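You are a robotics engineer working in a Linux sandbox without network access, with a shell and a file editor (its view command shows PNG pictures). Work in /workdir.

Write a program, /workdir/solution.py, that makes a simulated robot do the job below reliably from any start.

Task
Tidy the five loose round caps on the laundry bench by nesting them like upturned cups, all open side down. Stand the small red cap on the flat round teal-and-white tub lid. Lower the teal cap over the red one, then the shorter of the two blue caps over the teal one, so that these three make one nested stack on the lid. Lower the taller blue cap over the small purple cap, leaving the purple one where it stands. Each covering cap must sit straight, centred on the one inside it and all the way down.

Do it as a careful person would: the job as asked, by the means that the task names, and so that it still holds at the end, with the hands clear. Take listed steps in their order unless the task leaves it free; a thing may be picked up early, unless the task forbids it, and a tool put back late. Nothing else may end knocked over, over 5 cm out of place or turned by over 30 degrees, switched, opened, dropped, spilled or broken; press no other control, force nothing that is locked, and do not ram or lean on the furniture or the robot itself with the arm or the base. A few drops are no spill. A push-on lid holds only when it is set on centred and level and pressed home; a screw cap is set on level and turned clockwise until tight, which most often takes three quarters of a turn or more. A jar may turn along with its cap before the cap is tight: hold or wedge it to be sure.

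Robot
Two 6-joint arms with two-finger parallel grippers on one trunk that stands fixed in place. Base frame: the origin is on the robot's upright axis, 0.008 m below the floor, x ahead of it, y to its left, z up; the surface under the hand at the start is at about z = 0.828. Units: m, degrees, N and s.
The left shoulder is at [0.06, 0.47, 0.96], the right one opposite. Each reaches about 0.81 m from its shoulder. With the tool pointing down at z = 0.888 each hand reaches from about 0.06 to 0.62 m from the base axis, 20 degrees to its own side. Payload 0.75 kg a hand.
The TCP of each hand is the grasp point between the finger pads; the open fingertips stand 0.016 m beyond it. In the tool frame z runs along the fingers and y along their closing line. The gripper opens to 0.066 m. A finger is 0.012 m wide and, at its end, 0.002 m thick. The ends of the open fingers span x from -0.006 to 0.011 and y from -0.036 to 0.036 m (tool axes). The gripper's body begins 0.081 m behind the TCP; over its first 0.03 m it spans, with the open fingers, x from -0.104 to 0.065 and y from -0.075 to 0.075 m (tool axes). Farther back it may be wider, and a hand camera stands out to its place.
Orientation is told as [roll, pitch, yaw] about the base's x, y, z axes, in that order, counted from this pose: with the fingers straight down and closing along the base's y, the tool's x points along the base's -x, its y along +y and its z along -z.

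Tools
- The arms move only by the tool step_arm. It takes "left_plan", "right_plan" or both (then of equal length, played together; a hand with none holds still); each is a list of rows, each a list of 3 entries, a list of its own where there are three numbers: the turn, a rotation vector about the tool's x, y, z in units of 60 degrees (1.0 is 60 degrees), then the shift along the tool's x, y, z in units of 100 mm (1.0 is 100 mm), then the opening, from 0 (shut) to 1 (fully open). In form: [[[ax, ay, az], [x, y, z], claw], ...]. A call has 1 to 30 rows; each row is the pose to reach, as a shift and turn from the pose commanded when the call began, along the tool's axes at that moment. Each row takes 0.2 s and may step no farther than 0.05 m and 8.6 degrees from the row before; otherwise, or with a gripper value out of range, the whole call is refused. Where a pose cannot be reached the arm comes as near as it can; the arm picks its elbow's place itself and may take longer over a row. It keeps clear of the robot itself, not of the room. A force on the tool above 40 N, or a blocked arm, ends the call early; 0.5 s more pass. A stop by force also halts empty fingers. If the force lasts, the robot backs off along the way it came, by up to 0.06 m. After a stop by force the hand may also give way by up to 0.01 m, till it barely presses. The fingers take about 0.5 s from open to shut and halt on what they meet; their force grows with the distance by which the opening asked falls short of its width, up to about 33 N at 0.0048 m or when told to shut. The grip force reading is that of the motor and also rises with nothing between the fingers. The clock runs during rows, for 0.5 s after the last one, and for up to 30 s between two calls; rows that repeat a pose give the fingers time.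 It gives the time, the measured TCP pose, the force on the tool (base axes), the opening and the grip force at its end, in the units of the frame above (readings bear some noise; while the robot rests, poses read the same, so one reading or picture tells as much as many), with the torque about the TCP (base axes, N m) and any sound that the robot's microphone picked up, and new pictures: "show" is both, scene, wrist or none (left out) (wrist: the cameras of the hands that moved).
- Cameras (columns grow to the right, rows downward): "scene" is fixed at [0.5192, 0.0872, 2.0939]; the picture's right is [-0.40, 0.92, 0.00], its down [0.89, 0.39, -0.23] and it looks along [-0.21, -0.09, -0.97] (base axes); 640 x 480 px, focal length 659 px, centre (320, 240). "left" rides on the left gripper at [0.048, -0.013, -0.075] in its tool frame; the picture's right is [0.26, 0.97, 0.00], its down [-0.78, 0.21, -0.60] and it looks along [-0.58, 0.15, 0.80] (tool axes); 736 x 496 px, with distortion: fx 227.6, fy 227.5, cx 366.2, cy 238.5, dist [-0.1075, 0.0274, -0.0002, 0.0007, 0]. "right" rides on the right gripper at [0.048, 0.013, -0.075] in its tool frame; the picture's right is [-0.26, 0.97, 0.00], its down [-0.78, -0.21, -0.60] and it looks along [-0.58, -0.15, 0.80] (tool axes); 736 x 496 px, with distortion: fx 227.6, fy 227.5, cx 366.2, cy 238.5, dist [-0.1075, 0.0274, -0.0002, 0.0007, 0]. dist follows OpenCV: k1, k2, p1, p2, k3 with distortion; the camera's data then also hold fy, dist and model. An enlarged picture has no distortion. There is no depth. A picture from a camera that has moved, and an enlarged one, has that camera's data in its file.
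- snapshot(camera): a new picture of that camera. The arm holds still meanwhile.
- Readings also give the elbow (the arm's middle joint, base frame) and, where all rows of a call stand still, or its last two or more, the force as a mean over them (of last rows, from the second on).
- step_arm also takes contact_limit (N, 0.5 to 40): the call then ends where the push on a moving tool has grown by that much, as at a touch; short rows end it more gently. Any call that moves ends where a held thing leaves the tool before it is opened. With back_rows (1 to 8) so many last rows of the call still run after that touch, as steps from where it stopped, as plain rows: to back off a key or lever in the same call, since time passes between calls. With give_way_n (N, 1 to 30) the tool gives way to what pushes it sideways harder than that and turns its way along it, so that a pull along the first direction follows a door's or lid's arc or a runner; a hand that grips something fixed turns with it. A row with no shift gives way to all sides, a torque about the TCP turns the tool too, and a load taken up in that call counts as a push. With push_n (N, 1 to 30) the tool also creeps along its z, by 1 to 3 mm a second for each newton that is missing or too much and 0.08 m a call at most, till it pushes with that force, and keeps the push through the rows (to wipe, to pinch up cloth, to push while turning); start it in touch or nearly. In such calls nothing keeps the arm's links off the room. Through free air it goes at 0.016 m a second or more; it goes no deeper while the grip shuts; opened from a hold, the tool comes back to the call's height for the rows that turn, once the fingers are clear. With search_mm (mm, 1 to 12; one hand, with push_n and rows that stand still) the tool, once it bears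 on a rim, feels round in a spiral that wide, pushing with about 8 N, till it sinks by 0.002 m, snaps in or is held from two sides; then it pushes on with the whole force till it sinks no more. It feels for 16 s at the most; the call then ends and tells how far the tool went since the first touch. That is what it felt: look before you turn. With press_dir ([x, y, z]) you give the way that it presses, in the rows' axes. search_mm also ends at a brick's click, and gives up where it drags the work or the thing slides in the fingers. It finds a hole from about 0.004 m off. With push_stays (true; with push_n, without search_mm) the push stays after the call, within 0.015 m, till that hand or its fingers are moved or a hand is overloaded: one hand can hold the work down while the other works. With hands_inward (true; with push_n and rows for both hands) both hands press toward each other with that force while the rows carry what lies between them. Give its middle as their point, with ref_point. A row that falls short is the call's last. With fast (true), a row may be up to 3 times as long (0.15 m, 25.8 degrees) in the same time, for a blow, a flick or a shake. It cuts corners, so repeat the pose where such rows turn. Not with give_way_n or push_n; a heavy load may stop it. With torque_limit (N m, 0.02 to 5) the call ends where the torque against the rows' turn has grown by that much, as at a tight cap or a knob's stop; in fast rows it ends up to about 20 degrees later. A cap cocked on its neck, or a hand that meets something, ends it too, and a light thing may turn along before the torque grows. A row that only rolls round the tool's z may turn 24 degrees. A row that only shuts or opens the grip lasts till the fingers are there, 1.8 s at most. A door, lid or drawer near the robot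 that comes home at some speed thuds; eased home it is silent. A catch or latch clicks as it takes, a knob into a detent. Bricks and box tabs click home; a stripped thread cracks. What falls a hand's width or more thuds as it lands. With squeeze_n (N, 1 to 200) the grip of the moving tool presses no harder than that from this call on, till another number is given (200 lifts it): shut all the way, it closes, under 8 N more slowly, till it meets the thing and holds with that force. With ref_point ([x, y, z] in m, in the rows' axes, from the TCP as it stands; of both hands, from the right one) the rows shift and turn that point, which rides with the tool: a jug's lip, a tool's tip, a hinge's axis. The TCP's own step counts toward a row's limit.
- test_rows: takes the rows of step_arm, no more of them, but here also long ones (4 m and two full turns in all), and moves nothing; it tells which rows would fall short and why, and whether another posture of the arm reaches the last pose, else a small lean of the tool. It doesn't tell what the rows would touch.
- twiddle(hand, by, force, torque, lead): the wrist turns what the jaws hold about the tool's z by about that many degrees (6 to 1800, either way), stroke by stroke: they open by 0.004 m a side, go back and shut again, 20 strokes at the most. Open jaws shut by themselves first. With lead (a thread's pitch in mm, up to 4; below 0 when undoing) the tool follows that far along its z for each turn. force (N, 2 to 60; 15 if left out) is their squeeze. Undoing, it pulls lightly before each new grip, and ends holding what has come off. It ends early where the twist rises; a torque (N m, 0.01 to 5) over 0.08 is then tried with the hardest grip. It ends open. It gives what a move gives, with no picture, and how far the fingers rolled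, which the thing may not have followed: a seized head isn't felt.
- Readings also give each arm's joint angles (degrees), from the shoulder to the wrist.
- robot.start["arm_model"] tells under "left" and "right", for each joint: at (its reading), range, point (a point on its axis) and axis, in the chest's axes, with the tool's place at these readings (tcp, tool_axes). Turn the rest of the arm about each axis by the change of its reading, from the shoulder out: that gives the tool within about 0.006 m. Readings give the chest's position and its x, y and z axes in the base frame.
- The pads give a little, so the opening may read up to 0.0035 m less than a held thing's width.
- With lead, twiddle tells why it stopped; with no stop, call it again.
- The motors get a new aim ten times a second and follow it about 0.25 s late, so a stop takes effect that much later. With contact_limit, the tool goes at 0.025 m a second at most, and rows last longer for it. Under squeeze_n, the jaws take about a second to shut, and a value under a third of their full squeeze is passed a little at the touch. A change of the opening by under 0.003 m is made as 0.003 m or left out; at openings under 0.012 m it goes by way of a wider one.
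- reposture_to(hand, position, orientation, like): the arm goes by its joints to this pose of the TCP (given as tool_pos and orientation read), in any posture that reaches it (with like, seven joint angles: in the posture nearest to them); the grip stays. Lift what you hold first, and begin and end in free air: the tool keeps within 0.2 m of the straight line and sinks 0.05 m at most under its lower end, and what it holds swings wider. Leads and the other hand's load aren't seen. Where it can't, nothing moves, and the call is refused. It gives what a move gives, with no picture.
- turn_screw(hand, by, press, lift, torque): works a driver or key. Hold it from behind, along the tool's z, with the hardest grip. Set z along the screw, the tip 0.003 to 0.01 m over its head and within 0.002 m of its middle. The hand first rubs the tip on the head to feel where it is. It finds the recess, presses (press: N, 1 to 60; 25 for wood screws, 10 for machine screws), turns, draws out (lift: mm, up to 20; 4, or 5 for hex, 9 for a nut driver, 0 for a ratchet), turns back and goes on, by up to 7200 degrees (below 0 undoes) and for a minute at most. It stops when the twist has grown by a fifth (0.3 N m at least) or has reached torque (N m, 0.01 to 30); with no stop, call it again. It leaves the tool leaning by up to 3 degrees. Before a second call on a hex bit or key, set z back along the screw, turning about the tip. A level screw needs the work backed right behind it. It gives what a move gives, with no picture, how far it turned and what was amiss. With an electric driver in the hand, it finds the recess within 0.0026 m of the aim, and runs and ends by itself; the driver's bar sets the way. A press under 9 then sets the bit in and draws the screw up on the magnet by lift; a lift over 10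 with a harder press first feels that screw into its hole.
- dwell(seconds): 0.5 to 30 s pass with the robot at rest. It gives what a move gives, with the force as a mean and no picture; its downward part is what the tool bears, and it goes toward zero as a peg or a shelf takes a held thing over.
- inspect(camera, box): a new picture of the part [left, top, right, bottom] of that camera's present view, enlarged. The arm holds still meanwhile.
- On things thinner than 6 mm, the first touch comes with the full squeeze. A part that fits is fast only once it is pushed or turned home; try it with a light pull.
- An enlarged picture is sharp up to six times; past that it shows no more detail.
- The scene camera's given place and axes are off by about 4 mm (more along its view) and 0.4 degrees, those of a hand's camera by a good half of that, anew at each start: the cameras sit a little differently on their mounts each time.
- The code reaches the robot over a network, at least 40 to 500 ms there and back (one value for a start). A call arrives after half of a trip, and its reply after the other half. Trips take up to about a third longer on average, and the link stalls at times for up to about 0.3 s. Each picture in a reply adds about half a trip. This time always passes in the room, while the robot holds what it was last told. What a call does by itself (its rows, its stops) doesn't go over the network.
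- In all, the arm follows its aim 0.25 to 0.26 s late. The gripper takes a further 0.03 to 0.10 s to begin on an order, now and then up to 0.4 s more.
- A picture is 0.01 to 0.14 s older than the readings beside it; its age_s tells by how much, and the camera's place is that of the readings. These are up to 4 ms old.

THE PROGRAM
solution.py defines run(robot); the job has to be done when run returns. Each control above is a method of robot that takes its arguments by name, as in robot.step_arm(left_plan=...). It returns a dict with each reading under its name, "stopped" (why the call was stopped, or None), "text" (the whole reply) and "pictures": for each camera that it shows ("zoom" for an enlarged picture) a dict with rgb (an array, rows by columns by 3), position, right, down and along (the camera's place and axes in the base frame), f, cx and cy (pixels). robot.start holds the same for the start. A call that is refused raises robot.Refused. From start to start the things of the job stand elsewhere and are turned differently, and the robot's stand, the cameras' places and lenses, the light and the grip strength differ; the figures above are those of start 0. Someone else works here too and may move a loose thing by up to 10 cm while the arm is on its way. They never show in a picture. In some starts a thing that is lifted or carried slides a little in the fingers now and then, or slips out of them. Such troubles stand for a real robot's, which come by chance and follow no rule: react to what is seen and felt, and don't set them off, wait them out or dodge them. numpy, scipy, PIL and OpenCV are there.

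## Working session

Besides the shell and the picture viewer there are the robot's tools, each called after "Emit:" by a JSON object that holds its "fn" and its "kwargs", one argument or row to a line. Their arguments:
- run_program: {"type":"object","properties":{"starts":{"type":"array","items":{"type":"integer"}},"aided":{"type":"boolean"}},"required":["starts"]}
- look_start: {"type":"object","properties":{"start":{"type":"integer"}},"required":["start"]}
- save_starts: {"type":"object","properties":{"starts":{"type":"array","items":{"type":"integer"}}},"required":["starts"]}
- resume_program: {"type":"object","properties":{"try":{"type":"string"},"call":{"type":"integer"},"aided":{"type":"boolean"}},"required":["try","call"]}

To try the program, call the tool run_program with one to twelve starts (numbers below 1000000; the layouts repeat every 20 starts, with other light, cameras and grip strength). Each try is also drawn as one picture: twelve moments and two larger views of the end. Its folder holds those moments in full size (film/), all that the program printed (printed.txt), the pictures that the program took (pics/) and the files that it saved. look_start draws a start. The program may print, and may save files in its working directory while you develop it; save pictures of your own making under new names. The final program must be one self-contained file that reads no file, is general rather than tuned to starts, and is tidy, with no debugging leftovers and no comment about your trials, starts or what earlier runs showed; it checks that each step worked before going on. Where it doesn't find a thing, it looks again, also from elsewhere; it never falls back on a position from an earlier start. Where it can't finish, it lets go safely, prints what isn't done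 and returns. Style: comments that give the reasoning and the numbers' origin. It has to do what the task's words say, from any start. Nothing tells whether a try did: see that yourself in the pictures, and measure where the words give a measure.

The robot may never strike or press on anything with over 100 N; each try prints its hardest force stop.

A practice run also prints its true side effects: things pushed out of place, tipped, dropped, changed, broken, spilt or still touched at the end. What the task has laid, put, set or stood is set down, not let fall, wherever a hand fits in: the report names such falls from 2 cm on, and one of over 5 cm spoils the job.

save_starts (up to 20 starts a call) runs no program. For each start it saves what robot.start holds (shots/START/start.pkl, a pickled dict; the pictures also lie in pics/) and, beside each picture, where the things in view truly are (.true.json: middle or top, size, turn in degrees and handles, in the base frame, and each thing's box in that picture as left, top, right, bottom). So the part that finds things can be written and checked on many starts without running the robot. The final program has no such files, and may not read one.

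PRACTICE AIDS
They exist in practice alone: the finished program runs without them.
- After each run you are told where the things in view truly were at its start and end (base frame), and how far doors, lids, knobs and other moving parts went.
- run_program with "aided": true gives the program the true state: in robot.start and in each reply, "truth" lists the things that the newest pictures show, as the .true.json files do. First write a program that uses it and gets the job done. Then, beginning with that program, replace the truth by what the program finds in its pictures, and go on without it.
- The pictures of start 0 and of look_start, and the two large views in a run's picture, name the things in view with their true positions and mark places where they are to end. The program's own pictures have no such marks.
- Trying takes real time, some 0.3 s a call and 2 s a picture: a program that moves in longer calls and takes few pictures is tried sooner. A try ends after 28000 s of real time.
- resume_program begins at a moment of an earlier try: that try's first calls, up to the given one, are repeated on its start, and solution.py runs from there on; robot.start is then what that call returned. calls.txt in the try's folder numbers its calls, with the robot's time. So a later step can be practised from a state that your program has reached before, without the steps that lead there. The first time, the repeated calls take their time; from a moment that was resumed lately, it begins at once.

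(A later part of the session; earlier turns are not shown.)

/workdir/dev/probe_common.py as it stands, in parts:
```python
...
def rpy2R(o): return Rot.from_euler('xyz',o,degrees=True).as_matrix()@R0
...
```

```bash
cd /workdir; ls runs runs/002_start0 runs/002_start0/pics; cut -c1-420 runs/002_start0/printed.txt | head -150 | sed 's/ op 0.066.*\[/ [/; s/ None$//; s/\[0. 0. 0.\]//' | head -130
```

```text
runs:
002_start0

runs/002_start0:
calls.txt
film
film.png
log.pkl
pics
printed.txt
solution.py

runs/002_start0/pics:
000_left.json
000_left.png
000_right.json
000_right.png
000_scene.json
000_scene.png
006_scene.json
006_scene.png
007_zoom.json
007_zoom.png
008_zoom.json
008_zoom.png
009_zoom.json
009_zoom.png
010_zoom.json
010_zoom.png
011_zoom.json
011_zoom.png
012_zoom.json
012_zoom.png
013_zoom.json
013_zoom.png
014_left.json
014_left.png
015_zoom.json
015_zoom.png
016_zoom.json
016_zoom.png
[{'name': 'lid', 'centre': [0.357, 0.13, 0.842], 'size': [0.036, 0.036, 0.028], 'yaw': -96.0, 'tilt': 0, 'foot_top_z': [0.828, 0.856]}, {'name': 'lid', 'centre': [0.444, 0.009, 0.833], 'size': [0.112, 0.112, 0.01], 'yaw': -96.0, 'tilt': 0, 'foot_top_z': [0.828, 0.838]}, {'name': 'lid', 'centre': [0.464, 0.178, 0.846], 'size': [0.05, 0.05, 0.036], 'yaw': -96.0, 'tilt': 0, 'foot_top_z': [0.828, 0.864]}, {'name': 'lid',
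['Refused', 'start']
still left t 0.8 cmd [0.3232 0.1457 1.0498] [0.6 0.5 0. ] err [0.3 0.1 0. ] [0.6, 0.4, 0.0] F [-1.3, 3.1, -2.3] [50.9, 12.0, 0.0, 76.4, 0.0, 92.4, 50.9]
still right t 1.6 cmd [ 0.3317 -0.1245  1.0496] [-0.6  0.4  0.1] err [-0.1 -0.2  0. ] [-0.6, 0.4, 0.1] F [-4.7, -5.1, -3.8] [51.8, 16.5, 0.0, 69.9, 0.0, 94.4, 51.7]
go left t 4.3 cmd [0.33 0.42 1.08]  err [ 1.8 -2.2 -1.5] [-0.7, 0.5, 0.0] F [12.6, -2.8, 3.4] [10.3, -15.3, 0.0, 102.8, 0.8, 92.9, 10.3]
go right t 6.9 cmd [ 0.33 -0.42  1.08]  err [ 2.   0.4 -3.3] [0.5, 0.5, -0.2] F [10.6, 2.6, 4.7] [10.1, -15.3, 0.0, 103.2, 0.6, 92.6, 10.2]
taken
6.00 times; it has an f, cx and cy of its own {'position': array([0.5192, 0.0872, 2.0939]), 'right': array([-0.3956,  0.9184,  0.    ]), 'down': array([ 0.8942,  0.3851, -0.2283]), 'along': array([-0.2097, -0.0903, -0.9736]), 'f': 3956.4, 'cx': -4.0, 'cy': -258.0, 'age_s': 0.118, 'rgb': (480, 640, 3)}
6.00 times; it has an f, cx and cy of its own {'position': array([0.5192, 0.0872, 2.0939]), 'right': array([-0.3956,  0.9184,  0.    ]), 'down': array([ 0.8942,  0.3851, -0.2283]), 'along': array([-0.2097, -0.0903, -0.9736]), 'f': 3956.4, 'cx': 458.0, 'cy': -360.0, 'age_s': 0.131, 'rgb': (480, 640, 3)}
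6.00 times; it has an f, cx and cy of its own {'position': array([0.5192, 0.0872, 2.0939]), 'right': array([-0.3956,  0.9184,  0.    ]), 'down': array([ 0.8942,  0.3851, -0.2283]), 'along': array([-0.2097, -0.0903, -0.9736]), 'f': 3956.4, 'cx': -16.0, 'cy': -636.0, 'age_s': 0.12, 'rgb': (480, 640, 3)}
6.00 times; it has an f, cx and cy of its own {'position': array([0.5192, 0.0872, 2.0939]), 'right': array([-0.3956,  0.9184,  0.    ]), 'down': array([ 0.8942,  0.3851, -0.2283]), 'along': array([-0.2097, -0.0903, -0.9736]), 'f': 3956.4, 'cx': 968.0, 'cy': -168.0, 'age_s': 0.123, 'rgb': (480, 640, 3)}
6.00 times; it has an f, cx and cy of its own {'position': array([0.5192, 0.0872, 2.0939]), 'right': array([-0.3956,  0.9184,  0.    ]), 'down': array([ 0.8942,  0.3851, -0.2283]), 'along': array([-0.2097, -0.0903, -0.9736]), 'f': 3956.4, 'cx': 950.0, 'cy': 222.0, 'age_s': 0.136, 'rgb': (480, 640, 3)}
6.00 times; it has an f, cx and cy of its own {'position': array([0.5192, 0.0872, 2.0939]), 'right': array([-0.3956,  0.9184,  0.    ]), 'down': array([ 0.8942,  0.3851, -0.2283]), 'along': array([-0.2097, -0.0903, -0.9736]), 'f': 3956.4, 'cx': 596.0, 'cy': 84.0, 'age_s': 0.126, 'rgb': (480, 640, 3)}
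{'position': array([0.5192, 0.0872, 2.0939]), 'right': array([-0.3956,  0.9184,  0.    ]), 'down': array([ 0.8942,  0.3851, -0.2283]), 'along': array([-0.2097, -0.0903, -0.9736]), 'f': 1438.7, 'cx': 363.6, 'cy': 87.3, 'age_s': 0.139, 'rgb': (480, 640, 3)}
go left t 11.8 cmd [0.444 0.009 0.953]  err [-8.6 33.   9.8] [0.1, 0.2, -0.1] F [-10.7, 12.2, -3.8] [48.7, 56.1, 0.0, 17.5, 0.2, 106.6, 48.6]
{'position': array([0.3876, 0.03  , 1.0393]), 'right': array([-0.255 ,  0.967 , -0.0036]), 'down': array([0.7747, 0.2065, 0.5976]), 'along': array([ 0.5786,  0.1496, -0.8018]), 'f': 659.3, 'cx': 369.2, 'cy': 366.1, 'age_s': 0.127, 'rgb': (499, 736, 3)}
{'position': array([0.3877, 0.0299, 1.0396]), 'right': array([-0.255 ,  0.967 , -0.0049]), 'down': array([0.7741, 0.2072, 0.5982]), 'along': array([ 0.5794,  0.1488, -0.8014]), 'f': 410.2, 'cx': 723.9, 'cy': 480.2, 'age_s': 0.14, 'rgb': (499, 736, 3)}
still left t 13.1 cmd [0.444 0.009 0.953]  err [-7.8 31.9 12. ] [-0.3, -0.1, 0.0] F [-7.1, 9.0, -1.6] [48.7, 56.9, 0.0, 15.5, 0.2, 107.4, 48.7]
still left t 13.9 cmd [0.444 0.009 0.953]  err [-7.8 31.9 12. ] [-0.3, -0.1, 0.0] F [-7.2, 8.8, -1.5] [48.7, 56.9, 0.0, 15.5, 0.2, 107.4, 48.7]
still left t 14.7 cmd [0.444 0.009 0.953]  err [-7.8 31.9 12. ] [-0.3, -0.1, 0.0] F [-7.6, 10.2, -0.9] [48.7, 56.9, 0.0, 15.5, 0.2, 107.4, 48.7]
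ax0 left t 15.6 cmd [0.4455 0.009  0.953 ]  err [-9.3 31.9 11.8] [-0.3, -0.1, 0.0] F [-7.6, 9.2, 0.7] [48.7, 57.1, 0.0, 15.2, 0.2, 107.5, 48.7]
ax0 left t 16.4 cmd [0.447 0.009 0.953]  err [-10.7  31.9  11.4] [-0.3, -0.1, 0.0] F [-2.2, 0.8, 2.4] [48.7, 57.1, 0.0, 15.1, 0.2, 107.5, 48.7]
ax0 left t 17.2 cmd [0.4485 0.009  0.953 ]  err [-11.8  32.4  11.6] [-0.2, 0.0, 0.0] F [-7.6, 6.9, -0.6] [48.6, 57.4, 0.0, 14.5, 0.2, 107.9, 48.6]
ax0 left t 18.0 cmd [0.45  0.009 0.953]  err [-13.2  32.4  11.6] [-0.2, 0.0, 0.0] F [-7.4, 6.3, -1.2] [48.6, 57.4, 0.0, 14.5, 0.2, 107.9, 48.6]
ax0 left t 18.9 cmd [0.4515 0.009  0.953 ]  err [-13.8  32.1  12.1] [-0.4, -0.2, 0.0] F [-2.1, 2.2, 2.2] [48.6, 58.1, 0.0, 13.0, 0.2, 108.5, 48.6]
ax0 left t 19.7 cmd [0.453 0.009 0.953]  err [-13.9  33.4  11. ] [-0.3, -0.1, 0.0] F [-1.4, 0.0, 2.3] [48.4, 59.0, 0.0, 11.5, 0.2, 109.3, 48.4]
ax0 left t 20.5 cmd [0.4545 0.009  0.953 ]  err [-14.6  34.2  10.4] [-0.2, 0.0, -0.1] F [-0.9, -0.3, 1.6] [48.3, 59.1, 0.0, 11.4, 0.2, 109.4, 48.2]
ax0 left t 21.3 cmd [0.456 0.009 0.953]  err [-16.   34.3  10.4] [-0.2, 0.0, 0.0] F [-1.1, 0.4, 2.8] [48.3, 59.1, 0.0, 11.4, 0.2, 109.4, 48.2]
ax0 left t 22.5 cmd [0.4545 0.009  0.953 ]  err [-14.2  33.8  14. ] [-0.7, -0.4, 0.0] F [0.3, -0.9, 2.6] [48.3, 57.3, 0.0, 14.2, 0.2, 107.7, 48.2]
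ax0 left t 23.3 cmd [0.453 0.009 0.953]  err [-14.7  35.7 -10.1] [1.4, 1.4, 0.0] F [15.0, -17.5, 0.0] [48.3, 57.4, 0.0, 19.0, 0.2, 105.7, 48.2]
ax0 left t 24.2 cmd [0.4515 0.009  0.953 ]  err [-13.1  36.1  -6.4] [1.1, 1.2, 0.0] F [-2.4, 2.3, -5.6] [48.3, 56.3, 0.0, 20.3, 0.2, 105.0, 48.2]
ax0 left t 25.0 cmd [0.45  0.009 0.953]  err [-12.8  36.2  -8.4] [1.3, 1.4, 0.0] F [16.7, -18.1, 2.7] [48.3, 56.1, 0.0, 21.1, 0.2, 104.7, 48.3]
ax0 left t 25.9 cmd [0.4485 0.009  0.953 ]  err [-13.7  36.1  -8.9] [1.3, 1.3, 0.0] F [20.4, -21.9, 3.4] [48.5, 54.5, 0.0, 24.4, 0.2, 103.0, 48.5]
ax0 left t 26.7 cmd [0.447 0.009 0.953]  err [-13.3  36.   -9.5] [1.4, 1.4, 0.0] F [22.4, -23.8, 3.5] [48.6, 54.1, 0.0, 25.3, 0.2, 102.6, 48.6]
ax0 left t 27.5 cmd [0.4455 0.009  0.953 ]  err [-14.2  36.4  -9.5] [1.3, 1.4, 0.0] F [22.2, -23.6, 3.8] [48.8, 52.7, 0.0, 28.0, 0.2, 101.3, 48.7]
ax0 left t 28.3 cmd [0.444 0.009 0.953]  err [-13.2  37.4  -9.1] [1.3, 1.3, 0.0] F [20.9, -22.9, 3.0] [48.8, 52.0, 0.0, 29.2, 0.2, 100.7, 48.7]
ax0 left t 29.2 cmd [0.4425 0.009  0.953 ]  err [-14.5  37.1  -9.7] [1.3, 1.3, 0.0] F [12.6, -13.1, -0.3] [49.0, 51.1, 0.0, 31.0, 0.2, 99.8, 48.9]
ax0 left t 30.1 cmd [0.441 0.009 0.953]  err [-13.8  36.6  -9.2] [1.3, 1.3, 0.0] F [23.5, -25.3, 3.4] [49.1, 51.0, 0.0, 31.2, 0.2, 99.7, 49.0]
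ax0 left t 30.9 cmd [0.4395 0.009  0.953 ]  err [-14.   35.7  -8.6] [1.3, 1.3, -0.1] F [23.6, -25.4, 4.2] [49.3, 50.8, 0.0, 31.4, 0.2, 99.7, 49.2]
ax0 left t 31.7 cmd [0.438 0.009 0.953]  err [-13.6  35.2  -9.4] [1.4, 1.3, -0.1] F [22.6, -26.1, 4.7] [49.4, 50.6, 0.0, 31.9, 0.2, 99.4, 49.3]
ax0 left t 32.5 cmd [0.4365 0.009  0.953 ]  err [-13.5  35.4  -8.6] [1.3, 1.3, -0.1] F [22.7, -25.4, 5.2] [49.5, 49.9, 0.0, 33.1, 0.2, 98.8, 49.4]
ax0 left t 33.4 cmd [0.435 0.009 0.953]  err [-13.4  35.9  -8.9] [1.4, 1.3, -0.1] F [23.1, -26.0, 4.0] [49.6, 49.4, 0.0, 34.2, 0.1, 98.3, 49.5]
ax0 left t 34.2 cmd [0.4335 0.009  0.953 ]  err [-13.7  36.3  -9. ] [1.3, 1.3, -0.1] F [22.4, -25.2, 3.8] [49.7, 48.7, 0.0, 35.4, 0.1, 97.7, 49.6]
ax0 left t 35.1 cmd [0.432 0.009 0.953]  err [-13.4  36.3  -8.4] [1.3, 1.3, 0.0] F [21.8, -25.8, 3.7] [49.8, 48.3, 0.0, 36.1, 0.1, 97.5, 49.7]
ax0 left t 35.9 cmd [0.4335 0.009  0.953 ]  err [-14.6  35.5  -4.5] [1.0, 1.0, 0.0] F [-5.8, 6.9, -7.8] [49.8, 48.2, 0.0, 35.7, 0.1, 97.6, 49.7]
ax0 left t 36.8 cmd [0.435 0.009 0.953]  err [-15.9  35.2  -2.2] [0.8, 0.8, -0.1] F [-8.5, 8.2, -7.7] [49.8, 48.1, 0.0, 35.2, 0.1, 97.9, 49.7]
ax0 left t 37.6 cmd [0.4365 0.009  0.953 ]  err [-15.8  35.4   2.4] [0.5, 0.6, -0.1] F [-10.0, 11.2, -6.9] [49.7, 48.1, 0.0, 34.4, 0.1, 98.3, 49.6]
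ax0 left t 38.6 cmd [0.438 0.009 0.953]  err [-16.   34.6   9.4] [-0.1, 0.1, -0.1] F [-17.7, 20.6, -7.8] [49.6, 48.1, 0.0, 33.1, 0.1, 98.8, 49.5]
ax0 left t 39.5 cmd [0.4395 0.009  0.953 ]  err [-15.8  34.4  12.3] [-0.3, -0.1, -0.1] F [-20.3, 22.4, -7.5] [49.5, 48.4, 0.0, 31.9, 0.1, 99.5, 49.4]
ax0 left t 40.6 cmd [0.441 0.009 0.953]  err [-15.7  34.6  11.9] [-0.3, -0.1, -0.1] F [-19.0, 22.1, -7.1] [49.4, 48.9, 0.0, 31.1, 0.1, 99.8, 49.3]
ax0 left t 41.4 cmd [0.4425 0.009  0.953 ]  err [-15.5  34.6  11.3] [-0.3, -0.1, -0.1] F [-19.7, 21.5, -7.0] [49.2, 49.4, 0.0, 30.2, 0.1, 100.2, 49.2]
ax0 left t 42.2 cmd [0.444 0.009 0.953]  err [-14.9  35.3  11.5] [-0.3, -0.1, 0.0] F [-19.2, 21.4, -7.1] [49.0, 50.1, 0.0, 28.8, 0.1, 100.8, 49.0]
ax1 left t 43.0 cmd [0.444  0.0105 0.953 ]  err [-14.9  33.9  10.7] [-0.2, 0.0, 0.0] F [6.4, -6.9, 5.7] [49.0, 50.2, 0.0, 28.9, 0.1, 100.9, 49.0]
ax1 left t 43.9 cmd [0.444 0.012 0.953]  err [-15.6  33.2   2.7] [0.4, 0.5, 0.0] F [12.2, -15.0, 5.7] [49.0, 50.2, 0.0, 30.3, 0.1, 100.2, 49.0]
ax1 left t 44.7 cmd [0.444  0.0135 0.953 ]  err [-15.5  33.9  -4. ] [1.0, 1.0, 0.0] F [18.7, -21.9, 4.9] [48.9, 50.3, 0.0, 31.5, 0.1, 99.6, 48.8]
ax1 left t 45.7 cmd [0.444 0.015 0.953]  err [-15.5  34.4  -8.2] [1.3, 1.3, 0.0] F [18.8, -21.6, 2.3] [48.7, 50.0, 0.0, 33.0, 0.1, 98.9, 48.7]
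ax1 left t 46.5 cmd [0.444  0.0165 0.953 ]  err [-15.2  34.9  -8.5] [1.3, 1.3, 0.0] F [21.5, -26.7, 5.0] [48.6, 49.3, 0.0, 34.3, 0.1, 98.3, 48.5]
ax1 left t 47.5 cmd [0.444 0.018 0.953]  err [-15.2  34.9  -8.2] [1.3, 1.3, 0.0] F [21.9, -25.9, 4.5] [48.5, 48.8, 0.0, 35.1, 0.1, 98.0, 48.5]
ax1 left t 48.3 cmd [0.444  0.0195 0.953 ]  err [-16.3  34.3  -7.8] [1.3, 1.3, 0.0] F [22.3, -25.6, 4.4] [48.5, 48.2, 0.0, 36.3, 0.1, 97.4, 48.5]
ax1 left t 49.1 cmd [0.444 0.021 0.953]  err [-16.3  34.6  -8.1] [1.3, 1.3, 0.0] F [22.6, -26.0, 4.3] [48.4, 47.5, 0.0, 37.5, 0.1, 96.8, 48.3]
ax1 left t 49.9 cmd [0.444  0.0195 0.953 ]  err [-15.   35.3  -2.2] [0.8, 0.9, 0.0] F [-7.7, 7.5, -7.2] [48.3, 47.5, 0.0, 36.5, 0.1, 97.2, 48.3]
ax1 left t 50.8 cmd [0.444 0.018 0.953]  err [-14.9  36.5   0. ] [0.7, 0.7, 0.0] F [-9.5, 10.1, -7.2] [48.3, 47.5, 0.0, 36.1, 0.1, 97.4, 48.3]
ax1 left t 51.6 cmd [0.444  0.0165 0.953 ]  err [-14.1  36.9   6.7] [0.2, 0.3, 0.0] F [-13.8, 16.4, -7.2] [48.3, 47.4, 0.0, 34.9, 0.1, 98.1, 48.3]
ax1 left t 52.4 cmd [0.444 0.015 0.953]  err [-13.   37.3  12. ] [-0.2, -0.1, 0.0] F [-17.1, 20.9, -5.7] [48.3, 47.5, 0.0, 33.7, 0.1, 98.6, 48.3]
ax1 left t 53.2 cmd [0.444  0.0135 0.953 ]  err [-13.4  37.2  11.9] [-0.3, -0.1, 0.0] F [-18.6, 22.0, -7.8] [48.5, 47.9, 0.0, 33.0, 0.1, 98.9, 48.4]
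ax1 left t 54.1 cmd [0.444 0.012 0.953]  err [-12.8  37.7  11.9] [-0.3, -0.1, 0.0] F [-18.5, 22.3, -7.6] [48.5, 48.5, 0.0, 31.9, 0.1, 99.4, 48.5]
ax1 left t 54.9 cmd [0.444  0.0105 0.953 ]  err [-13.3  37.4  11.9] [-0.3, -0.1, 0.0] F [-18.2, 22.5, -6.6] [48.7, 49.0, 0.0, 30.9, 0.1, 99.9, 48.6]
ax1 left t 55.7 cmd [0.444 0.009 0.953]  err [-14.3  37.6  11.2] [-0.2, -0.1, 0.0] F [-15.8, 18.3, -5.0] [48.8, 49.4, 0.0, 30.3, 0.1, 100.2, 48.8]
ax1 left t 56.5 cmd [0.444  0.0075 0.953 ]  err [-14.4  37.   12.1] [-0.3, -0.1, 0.0] F [-18.5, 22.1, -6.9] [49.0, 50.1, 0.0, 28.7, 0.1, 100.9, 48.9]
ax1 left t 57.4 cmd [0.444 0.006 0.953]  err [-13.4  36.2  12.8] [-0.3, -0.1, -0.1] F [-16.3, 19.7, -6.3] [49.1, 51.9, 0.0, 25.1, 0.1, 102.8, 49.0]
ax1 left t 58.4 cmd [0.444  0.0045 0.953 ]  err [-13.2  36.9  12.5] [-0.3, -0.1, 0.0] F [-16.6, 18.5, -5.6] [49.1, 52.4, 0.0, 24.1, 0.1, 103.2, 49.0]
ax1 left t 59.2 cmd [0.444 0.003 0.953]  err [-13.7  36.3  12.5] [-0.3, -0.1, -0.1] F [-14.8, 18.2, -4.8] [49.3, 53.6, 0.0, 22.0, 0.1, 104.2, 49.2]
ax1 left t 60.0 cmd [0.444  0.0015 0.953 ]  err [-14.1  36.1  12.3] [-0.3, -0.1, -0.1] F [-13.1, 15.4, -3.2] [49.4, 54.8, 0.0, 19.5, 0.2, 105.4, 49.3]
ax1 left t 60.9 cmd [0.444 0.    0.953]  err [-13.1  36.4  13.4] [-0.3, -0.1, -0.1] F [-8.7, 11.1, -1.2] [49.4, 56.7, 0.0, 15.7, 0.2, 107.4, 49.3]
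ax1 left t 61.7 cmd [ 0.444  -0.0015  0.953 ]  err [-14.1  36.8  12.1] [-0.2, -0.1, -0.1] F [-4.0, 5.7, 1.7] [49.6, 58.0, 0.0, 13.2, 0.2, 108.6, 49.5]
ax1 left t 62.5 cmd [ 0.444 -0.003  0.953]  err [-14.3  37.8  13. ] [-0.3, -0.2, -0.1] F [-1.5, 2.9, 2.4] [49.6, 58.0, 0.0, 13.1, 0.2, 108.6, 49.5]
ax1 left t 63.3 cmd [ 0.444  -0.0015  0.953 ]  err [-14.3  36.3  13. ] [-0.3, -0.2, -0.1] F [-0.5, 1.8, 2.2] [49.6, 58.3, 0.0, 12.4, 0.2, 108.9, 49.5]
ax1 left t 64.2 cmd [0.444 0.    0.953]  err [-14.4  34.9  13. ] [-0.3, -0.1, -0.1] F [-1.9, 1.9, 1.4] [49.6, 58.1, 0.0, 12.9, 0.2, 108.7, 49.5]
ax1 left t 65.0 cmd [0.444  0.0015 0.953 ]  err [-15.6  34.8   5. ] [0.6, 0.6, -0.1] F [1.9, -2.0, 1.7] [49.6, 57.1, 0.0, 16.6, 0.1, 107.2, 49.5]
ax1 left t 65.8 cmd [0.444 0.003 0.953]  err [-15.4  33.1  -6.9] [1.2, 1.2, -0.1] F [12.6, -15.4, 1.8] [49.6, 57.3, 0.0, 18.6, 0.1, 105.9, 49.5]
ax1 left t 66.7 cmd [0.444  0.0045 0.953 ]  err [-16.3  33.8  -8.9] [1.3, 1.3, -0.1] F [19.4, -22.3, 1.7] [49.5, 54.9, 0.0, 23.5, 0.1, 103.4, 49.4]
ax1 left t 67.6 cmd [0.444 0.006 0.953]  err [-16.4  33.3  -9.6] [1.4, 1.3, -0.1] F [19.9, -23.9, 3.8] [49.5, 54.3, 0.0, 25.0, 0.1, 102.7, 49.4]
ax1 left t 68.4 cmd [0.444  0.0075 0.953 ]  err [-15.6  33.4  -9.7] [1.4, 1.3, -0.1] F [20.4, -24.9, 3.7] [49.3, 53.6, 0.0, 26.3, 0.1, 102.0, 49.2]
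ax1 left t 69.2 cmd [0.444 0.009 0.953]  err [-16.1  34.1  -9.3] [1.4, 1.3, 0.0] F [21.4, -25.5, 4.7] [49.2, 52.4, 0.0, 28.5, 0.1, 101.0, 49.1]
ax2 left t 70.0 cmd [0.444  0.009  0.9545]  err [-16.2  34.5 -10.8] [1.4, 1.4, 0.0] F [-1.7, 1.0, -7.3] [49.2, 52.4, 0.0, 28.6, 0.1, 101.1, 49.1]
ax2 left t 70.9 cmd [0.444 0.009 0.956]  err [-15.8  34.8  -8.1] [1.2, 1.2, 0.0] F [-4.2, 2.9, -6.7] [49.1, 52.3, 0.0, 27.8, 0.1, 101.6, 49.1]
ax2 left t 71.7 cmd [0.444  0.009  0.9575]  err [-15.5  34.7  -5.6] [1.0, 1.0, 0.0] F [-5.2, 5.2, -7.9] [49.1, 52.3, 0.0, 27.1, 0.1, 102.1, 49.0]
ax2 left t 72.5 cmd [0.444 0.009 0.959]  err [-15.7  34.7  -1.4] [0.8, 0.8, 0.0] F [-8.7, 9.0, -6.2] [49.1, 52.2, 0.0, 26.1, 0.1, 102.8, 49.0]
ax2 left t 73.3 cmd [0.444  0.009  0.9605]  err [-15.3  34.5   4. ] [0.3, 0.4, -0.1] F [-11.7, 12.8, -6.1] [49.1, 52.1, 0.0, 25.0, 0.1, 103.5, 49.0]
ax2 left t 74.2 cmd [0.444 0.009 0.962]  err [-15.1  34.4   7.7] [0.0, 0.2, -0.1] F [0.0, -0.8, 0.8] [49.1, 52.1, 0.0, 24.0, 0.1, 104.1, 49.0]
ax2 left t 75.0 cmd [0.444  0.009  0.9635]  err [-15.3  34.5   5.9] [0.1, 0.2, -0.1] F [-4.9, 4.2, -1.2] [49.1, 52.1, 0.0, 24.1, 0.1, 104.1, 49.0]
ax2 left t 75.8 cmd [0.444 0.009 0.965]  err [-15.7  35.2  10.3] [-0.1, 0.0, -0.1] F [-15.4, 17.9, -6.6] [49.1, 52.0, 0.0, 23.2, 0.1, 104.8, 49.0]
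ax2 left t 76.7 cmd [0.444  0.009  0.9635]  err [-15.7  35.1  11.9] [-0.1, 0.0, -0.1] F [-7.3, 7.1, -0.3] [49.1, 52.0, 0.0, 23.1, 0.1, 104.9, 49.0]
ax2 left t 77.5 cmd [0.444 0.009 0.962]  err [-15.3  34.7   8.9] [0.0, 0.2, -0.1] F [7.2, -8.1, 5.0] [49.1, 52.1, 0.0, 23.8, 0.1, 104.3, 49.0]
ax2 left t 78.3 cmd [0.444  0.009  0.9605]  err [-15.6  34.9   0.5] [0.6, 0.7, -0.1] F [14.8, -16.5, 6.1] [49.1, 52.2, 0.0, 25.5, 0.1, 103.3, 49.0]
ax2 left t 79.1 cmd [0.444 0.009 0.959]  err [-15.8  35.   -2.2] [0.9, 0.9, 0.0] F [9.0, -9.3, 1.4] [49.1, 52.2, 0.0, 26.2, 0.1, 102.9, 49.0]
ax2 left t 80.0 cmd [0.444  0.009  0.9575]  err [-15.5  34.7  -1.1] [0.8, 0.9, 0.0] F [-3.5, 2.5, -3.7] [49.1, 52.2, 0.0, 26.3, 0.1, 102.7, 49.0]
ax2 left t 80.8 cmd [0.444 0.009 0.956]  err [-14.9  34.1   0.3] [0.6, 0.7, -0.1] F [13.4, -15.6, 4.9] [49.1, 52.3, 0.0, 26.3, 0.1, 102.4, 49.0]
ax2 left t 81.6 cmd [0.444  0.009  0.9545]  err [-14.7  33.8  -1.8] [0.8, 0.8, 0.0] F [16.2, -18.1, 5.3] [49.1, 52.3, 0.0, 26.9, 0.1, 101.9, 49.0]
ax2 left t 82.4 cmd [0.444 0.009 0.953]  err [-14.6  33.9  -3.2] [0.9, 0.9, 0.0] F [16.8, -20.0, 4.5] [49.1, 52.3, 0.0, 27.4, 0.1, 101.5, 49.0]
ax2 left t 83.2 cmd [0.444  0.009  0.9515]  err [-15.6  34.6  -9.1] [1.4, 1.3, 0.0] F [22.1, -26.4, 4.2] [49.1, 52.2, 0.0, 29.2, 0.1, 100.5, 49.0]
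ax2 left t 84.1 cmd [0.444 0.009 0.95 ]  err [-15.7  35.   -8.7] [1.3, 1.3, 0.0] F [22.1, -26.5, 3.8] [49.1, 51.8, 0.0, 30.0, 0.1, 100.0, 49.0]
ax2 left t 84.9 cmd [0.444  0.009  0.9485]  err [-15.7  35.   -7.3] [1.3, 1.3, 0.0] F [10.6, -14.0, -0.1] [49.1, 51.8, 0.0, 30.1, 0.1, 100.0, 49.0]
ax2 left t 85.7 cmd [0.444 0.009 0.947]  err [-15.3  34.5  -6.2] [1.2, 1.2, 0.0] F [20.4, -24.5, 4.4] [49.1, 51.8, 0.0, 30.2, 0.1, 99.7, 49.0]
ax2 left t 86.5 cmd [0.444  0.009  0.9455]  err [-15.5  34.9  -8.6] [1.4, 1.3, 0.0] F [22.2, -26.9, 3.9] [49.1, 51.8, 0.0, 31.0, 0.1, 99.1, 49.0]
ax2 left t 87.5 cmd [0.444 0.009 0.944]  err [-15.7  35.   -7.8] [1.3, 1.3, 0.0] F [9.5, -11.9, -1.3] [49.1, 51.5, 0.0, 31.6, 0.1, 98.7, 49.0]
ax2 left t 88.3 cmd [0.444  0.009  0.9425]  err [-15.6  34.8  -7.7] [1.3, 1.3, 0.0] F [22.7, -26.5, 3.9] [49.1, 51.5, 0.0, 31.9, 0.1, 98.5, 49.0]
ax2 left t 89.1 cmd [0.444 0.009 0.941]  err [-15.8  35.2  -8.6] [1.4, 1.3, 0.0] F [20.7, -26.7, 4.1] [49.1, 51.2, 0.0, 33.0, 0.1, 97.8, 49.0]
ax2 left t 89.9 cmd [0.444  0.009  0.9425]  err [-16.   35.4 -10.2] [1.4, 1.4, 0.0] F [-0.8, 1.0, -6.2] [49.1, 51.1, 0.0, 33.1, 0.1, 97.7, 49.0]
ax2 left t 90.8 cmd [0.444 0.009 0.944]  err [-16.3  35.8 -11.1] [1.5, 1.4, 0.0] F [6.2, -9.4, -4.3] [49.1, 51.1, 0.0, 33.1, 0.1, 97.9, 49.0]
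ax2 left t 91.6 cmd [0.444  0.009  0.9455]  err [-16.4  35.9 -10.3] [1.5, 1.4, 0.0] F [-1.4, 1.5, -7.4] [49.1, 51.1, 0.0, 32.7, 0.1, 98.3, 49.0]
ax2 left t 92.4 cmd [0.444 0.009 0.947]  err [-15.6  35.2  -4.2] [1.0, 1.0, 0.0] F [-6.0, 6.0, -6.9] [49.1, 51.0, 0.0, 31.4, 0.1, 99.1, 49.0]
ax2 left t 93.2 cmd [0.444  0.009  0.9485]  err [-15.3  34.8  -0.6] [0.7, 0.7, 0.0] F [-9.5, 10.5, -5.9] [49.1, 51.0, 0.0, 30.4, 0.1, 99.7, 49.0]
ax2 left t 94.1 cmd [0.444 0.009 0.95 ]  err [-15.3  34.9  -1.4] [0.7, 0.8, 0.0] F [-9.4, 9.3, -6.7] [49.1, 51.0, 0.0, 30.3, 0.1, 99.8, 49.0]
ax2 left t 94.9 cmd [0.444  0.009  0.9515]  err [-15.   34.5   4.1] [0.3, 0.4, 0.0] F [-12.7, 15.1, -6.8] [49.1, 50.9, 0.0, 29.1, 0.1, 100.6, 49.0]
ax2 left t 95.7 cmd [0.444 0.009 0.953]  err [-15.2  34.7   3.1] [0.4, 0.5, 0.0] F [-13.1, 14.2, -6.7] [49.1, 50.9, 0.0, 29.0, 0.1, 100.8, 49.0]
go left t 99.3 cmd [0.33 0.42 1.08]  err [-13.4  38.    2.3] [-0.7, 0.2, -0.1] F [11.8, -1.5, 4.2] [2.1, -19.1, 0.0, 105.4, 0.7, 93.9, 2.0]
```

```bash
cd /workdir; cat > dev/mont.py <<'E'
import sys,numpy as np,cv2
out,cols,w=sys.argv[1],int(sys.argv[2]),int(sys.argv[3])
ims=[]
for f in sys.argv[4:]:
    im=cv2.imread(f);h=int(w*0.72);s=min(w/im.shape[1],h/im.shape[0])
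    im=cv2.resize(im,None,fx=s,fy=s,interpolation=cv2.INTER_AREA);o=np.zeros((h,w,3),np.uint8);o[:im.shape[0],:im.shape[1]]=im[:h,:w]
    cv2.putText(o,f.split('/')[-1][:-4],(3,14),0,0.45,(0,255,255),1);ims.append(o)
while len(ims)%cols: ims.append(ims[0]*0)
cv2.imwrite(out,np.vstack([np.hstack(ims[i:i+cols]) for i in range(0,len(ims),cols)]))
E
P=runs/002_start0/pics; python3 dev/mont.py pics/a.png 3 600 $P/00[789]_zoom.png $P/01[012]_zoom.png $P/014_left.png $P/01[56]_zoom.png
python3 - <<'E'
import pickle,numpy as np,sys
sys.path.insert(0,'dev')
from probe_common import *
for s in range(20):
    d=pickle.load(open(f'shots/{s}/start.pkl','rb'))
    o=[]
    for h in ['left','right']:
        R=rpy2R(d[h+'_orientation']);p=d['pictures'][h]
        o+=[np.round(R.T@(p['position']-d[h+'_tool_pos'])*1e3),np.round(R.T@p['along'],2)]
    print(s,*o,d['left_orientation'],d['right_orientation'])
E
```

```text
0 [ 48. -12. -74.] [-0.58  0.15  0.8 ] [ 48.  12. -75.] [-0.58 -0.15  0.8 ] [0.6, 0.5, 0.0] [-0.6, 0.4, 0.1]
1 [ 48. -11. -74.] [-0.58  0.15  0.8 ] [ 48.  12. -75.] [-0.58 -0.15  0.8 ] [0.7, 0.5, 0.0] [-0.7, 0.5, 0.0]
2 [ 48. -12. -74.] [-0.58  0.15  0.8 ] [ 48.  12. -74.] [-0.58 -0.15  0.8 ] [0.2, 0.7, 0.0] [-0.6, 0.4, 0.0]
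3 [ 48. -12. -74.] [-0.58  0.15  0.8 ] [ 48.  12. -75.] [-0.58 -0.15  0.8 ] [0.4, 0.3, 0.0] [-0.7, 0.3, 0.0]
4 [ 48. -12. -74.] [-0.58  0.15  0.8 ] [ 48.  12. -75.] [-0.58 -0.15  0.8 ] [0.4, 0.3, -0.1] [-0.8, 0.3, 0.0]
5 [ 48. -12. -74.] [-0.58  0.15  0.8 ] [ 48.  12. -75.] [-0.58 -0.15  0.8 ] [0.4, 0.4, 0.0] [-0.7, 0.4, 0.2]
6 [ 49. -12. -74.] [-0.58  0.15  0.8 ] [ 48.  12. -74.] [-0.58 -0.15  0.8 ] [0.5, 0.4, 0.0] [-0.6, 0.3, 0.1]
7 [ 48. -12. -74.] [-0.58  0.15  0.8 ] [ 48.  12. -75.] [-0.58 -0.15  0.8 ] [0.4, 0.6, -0.1] [-0.8, 0.4, -0.1]
8 [ 49. -12. -74.] [-0.58  0.15  0.8 ] [ 48.  12. -75.] [-0.58 -0.15  0.8 ] [0.5, 0.5, -0.1] [-0.6, 0.4, 0.1]
9 [ 48. -12. -74.] [-0.58  0.15  0.8 ] [ 48.  12. -74.] [-0.58 -0.15  0.8 ] [0.5, 0.5, -0.1] [-0.6, 0.3, 0.1]
10 [ 48. -12. -74.] [-0.58  0.15  0.8 ] [ 49.  12. -74.] [-0.58 -0.15  0.8 ] [0.5, 0.4, -0.1] [-0.8, 0.4, 0.0]
11 [ 48. -12. -74.] [-0.58  0.15  0.8 ] [ 48.  12. -75.] [-0.58 -0.15  0.8 ] [0.5, 0.5, -0.1] [-0.7, 0.4, 0.0]
12 [ 48. -12. -74.] [-0.58  0.15  0.8 ] [ 48.  12. -75.] [-0.58 -0.15  0.8 ] [0.2, 0.6, 0.0] [-0.8, 0.4, 0.1]
13 [ 48. -12. -74.] [-0.58  0.15  0.8 ] [ 48.  12. -74.] [-0.58 -0.15  0.8 ] [0.7, 0.5, 0.0] [-0.6, 0.4, 0.0]
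14 [ 48. -12. -74.] [-0.58  0.15  0.8 ] [ 48.  12. -75.] [-0.58 -0.15  0.8 ] [0.5, 0.5, -0.1] [-0.7, 0.5, 0.1]
15 [ 49. -12. -74.] [-0.57  0.15  0.8 ] [ 48.  12. -75.] [-0.58 -0.15  0.8 ] [0.6, 0.4, -0.1] [-0.8, 0.4, 0.1]
16 [ 48. -12. -74.] [-0.58  0.15  0.8 ] [ 48.  12. -74.] [-0.58 -0.15  0.8 ] [0.5, 0.5, 0.0] [-0.7, 0.4, 0.1]
17 [ 48. -12. -74.] [-0.58  0.15  0.8 ] [ 48.  12. -75.] [-0.58 -0.15  0.8 ] [0.5, 0.4, 0.1] [-0.6, 0.5, 0.0]
18 [ 48. -12. -74.] [-0.58  0.15  0.8 ] [ 48.  12. -75.] [-0.58 -0.15  0.8 ] [0.5, 0.4, -0.1] [-0.7, 0.4, 0.0]
19 [ 48. -12. -74.] [-0.58  0.15  0.8 ] [ 48.  12. -75.] [-0.58 -0.15  0.8 ] [0.5, 0.3, 0.0] [-0.7, 0.2, 0.0]
```

View /workdir/pics/a.png

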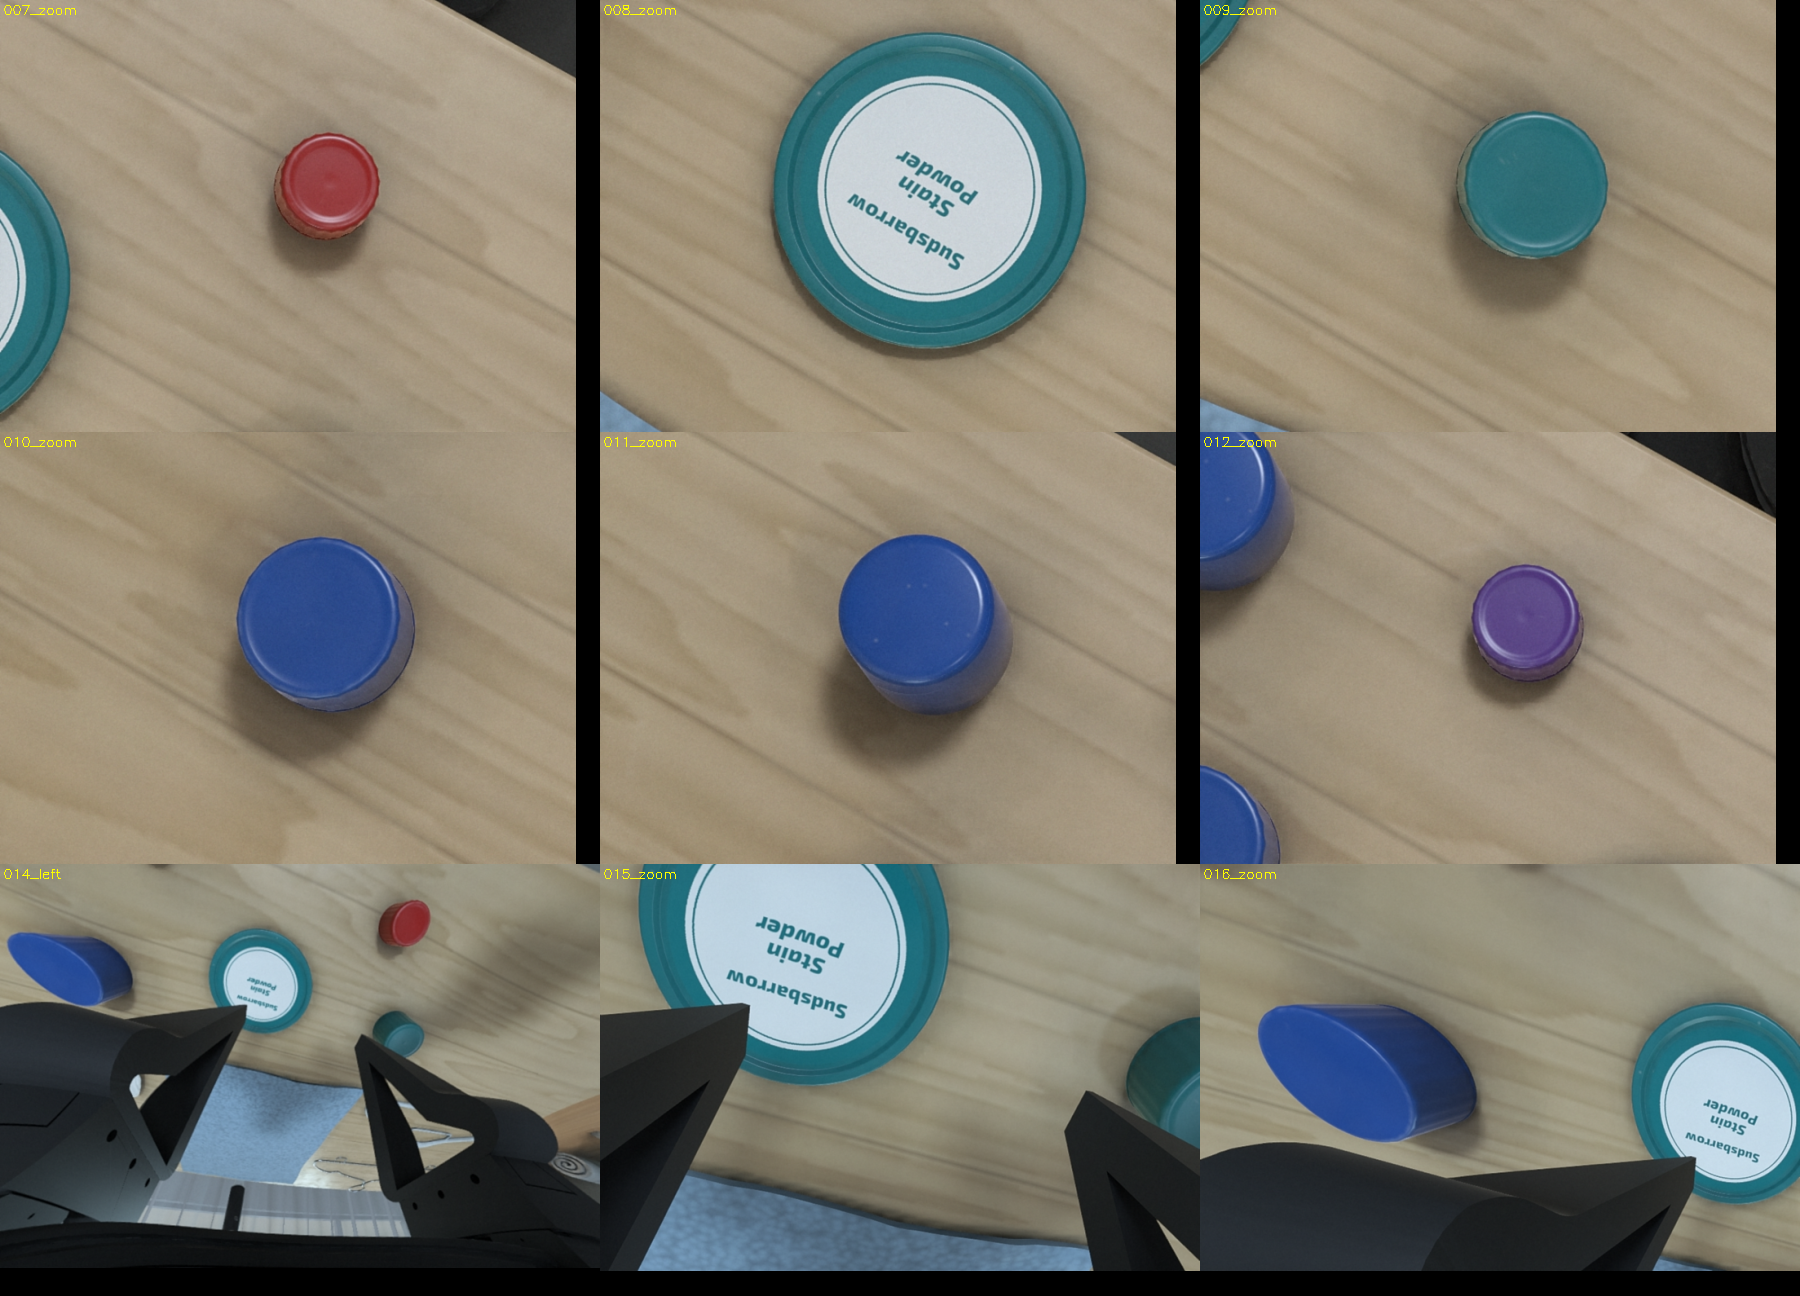

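```bash
cd /workdir; python3 - <<'E'
import pickle,numpy as np,sys,cv2
sys.path.insert(0,'dev')
from probe_common import *
ims=[]
for s in range(20):
    d=pickle.load(open(f'shots/{s}/start.pkl','rb'))
    print(s,*[(p['f'],p['cx'],p['cy'],p['dist'].tolist()) for p in (d['pictures']['left'],d['pictures']['right'])],d['pictures']['scene'].get('dist'))
d=pickle.load(open(f'shots/5/start.pkl','rb'));print(d['arm_model']['right'])
E
python3 dev/mont.py pics/a.png 3 600 shots/{0,5,9}/pics/000_right.png shots/{0,5,9}/pics/000_left.png
```

```text
0 (227.6, 366.2, 238.5, [-0.1075, 0.0274, -0.0002, 0.0007, 0.0]) (227.6, 366.2, 238.5, [-0.1075, 0.0274, -0.0002, 0.0007, 0.0]) None
1 (227.6, 366.2, 238.5, [-0.1075, 0.0274, -0.0002, 0.0007, 0.0]) (227.6, 366.2, 238.5, [-0.1075, 0.0274, -0.0002, 0.0007, 0.0]) None
2 (227.6, 366.2, 238.5, [-0.1075, 0.0274, -0.0002, 0.0007, 0.0]) (227.6, 366.2, 238.5, [-0.1075, 0.0274, -0.0002, 0.0007, 0.0]) None
3 (227.6, 366.2, 238.5, [-0.1075, 0.0274, -0.0002, 0.0007, 0.0]) (227.6, 366.2, 238.5, [-0.1075, 0.0274, -0.0002, 0.0007, 0.0]) None
4 (227.6, 366.2, 238.5, [-0.1075, 0.0274, -0.0002, 0.0007, 0.0]) (227.6, 366.2, 238.5, [-0.1075, 0.0274, -0.0002, 0.0007, 0.0]) None
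5 (227.6, 366.2, 238.5, [-0.1075, 0.0274, -0.0002, 0.0007, 0.0]) (227.6, 366.2, 238.5, [-0.1075, 0.0274, -0.0002, 0.0007, 0.0]) None
6 (227.6, 366.2, 238.5, [-0.1075, 0.0274, -0.0002, 0.0007, 0.0]) (227.6, 366.2, 238.5, [-0.1075, 0.0274, -0.0002, 0.0007, 0.0]) None
7 (227.6, 366.2, 238.5, [-0.1075, 0.0274, -0.0002, 0.0007, 0.0]) (227.6, 366.2, 238.5, [-0.1075, 0.0274, -0.0002, 0.0007, 0.0]) None
8 (227.6, 366.2, 238.5, [-0.1075, 0.0274, -0.0002, 0.0007, 0.0]) (227.6, 366.2, 238.5, [-0.1075, 0.0274, -0.0002, 0.0007, 0.0]) None
9 (227.6, 366.2, 238.5, [-0.1075, 0.0274, -0.0002, 0.0007, 0.0]) (227.6, 366.2, 238.5, [-0.1075, 0.0274, -0.0002, 0.0007, 0.0]) None
10 (227.6, 366.2, 238.5, [-0.1075, 0.0274, -0.0002, 0.0007, 0.0]) (227.6, 366.2, 238.5, [-0.1075, 0.0274, -0.0002, 0.0007, 0.0]) None
11 (227.6, 366.2, 238.5, [-0.1075, 0.0274, -0.0002, 0.0007, 0.0]) (227.6, 366.2, 238.5, [-0.1075, 0.0274, -0.0002, 0.0007, 0.0]) None
12 (227.6, 366.2, 238.5, [-0.1075, 0.0274, -0.0002, 0.0007, 0.0]) (227.6, 366.2, 238.5, [-0.1075, 0.0274, -0.0002, 0.0007, 0.0]) None
13 (227.6, 366.2, 238.5, [-0.1075, 0.0274, -0.0002, 0.0007, 0.0]) (227.6, 366.2, 238.5, [-0.1075, 0.0274, -0.0002, 0.0007, 0.0]) None
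14 (227.6, 366.2, 238.5, [-0.1075, 0.0274, -0.0002, 0.0007, 0.0]) (227.6, 366.2, 238.5, [-0.1075, 0.0274, -0.0002, 0.0007, 0.0]) None
15 (227.6, 366.2, 238.5, [-0.1075, 0.0274, -0.0002, 0.0007, 0.0]) (227.6, 366.2, 238.5, [-0.1075, 0.0274, -0.0002, 0.0007, 0.0]) None
16 (227.6, 366.2, 238.5, [-0.1075, 0.0274, -0.0002, 0.0007, 0.0]) (227.6, 366.2, 238.5, [-0.1075, 0.0274, -0.0002, 0.0007, 0.0]) None
17 (227.6, 366.2, 238.5, [-0.1075, 0.0274, -0.0002, 0.0007, 0.0]) (227.6, 366.2, 238.5, [-0.1075, 0.0274, -0.0002, 0.0007, 0.0]) None
18 (227.6, 366.2, 238.5, [-0.1075, 0.0274, -0.0002, 0.0007, 0.0]) (227.6, 366.2, 238.5, [-0.1075, 0.0274, -0.0002, 0.0007, 0.0]) None
19 (227.6, 366.2, 238.5, [-0.1075, 0.0274, -0.0002, 0.0007, 0.0]) (227.6, 366.2, 238.5, [-0.1075, 0.0274, -0.0002, 0.0007, 0.0]) None
{'at': [60.8, 21.47, 0.0, 53.57, 0.07, 105.76, 60.63], 'range': [[-175.0, 175.0], [-104.0, 70.0], [0.0, 0.0], [2.0, 178.0], [-175.0, 175.0], [-105.0, 126.0], [-175.0, 175.0]], 'point': [[0.06, -0.47, -0.048], [0.06, -0.47, 0.0], [0.06, -0.47, 0.0], [0.1406, -0.3258, 0.2574], [0.2348, -0.1571, 0.3091], [0.282, -0.0728, 0.3349], [0.2812, -0.074, 0.2302]], 'axis': [[0.0, 0.0, 1.0], [-0.8729, 0.4878, 0.0], [0.0, 0.0, 0.0], [-0.8729, 0.4878, 0.0], [0.4713, 0.8433, 0.2583], [-0.8731, 0.4876, 0.0011], [-0.0077, -0.0115, -0.9999]], 'slides': [False, False, False, False, False, False, False], 'tcp': [0.2805, -0.0751, 0.1352], 'tool_axes': [[-1.0, -0.0025, 0.0069], [-0.0026, 0.9999, -0.0115], [-0.0069, -0.0115, -0.9999]]}
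```

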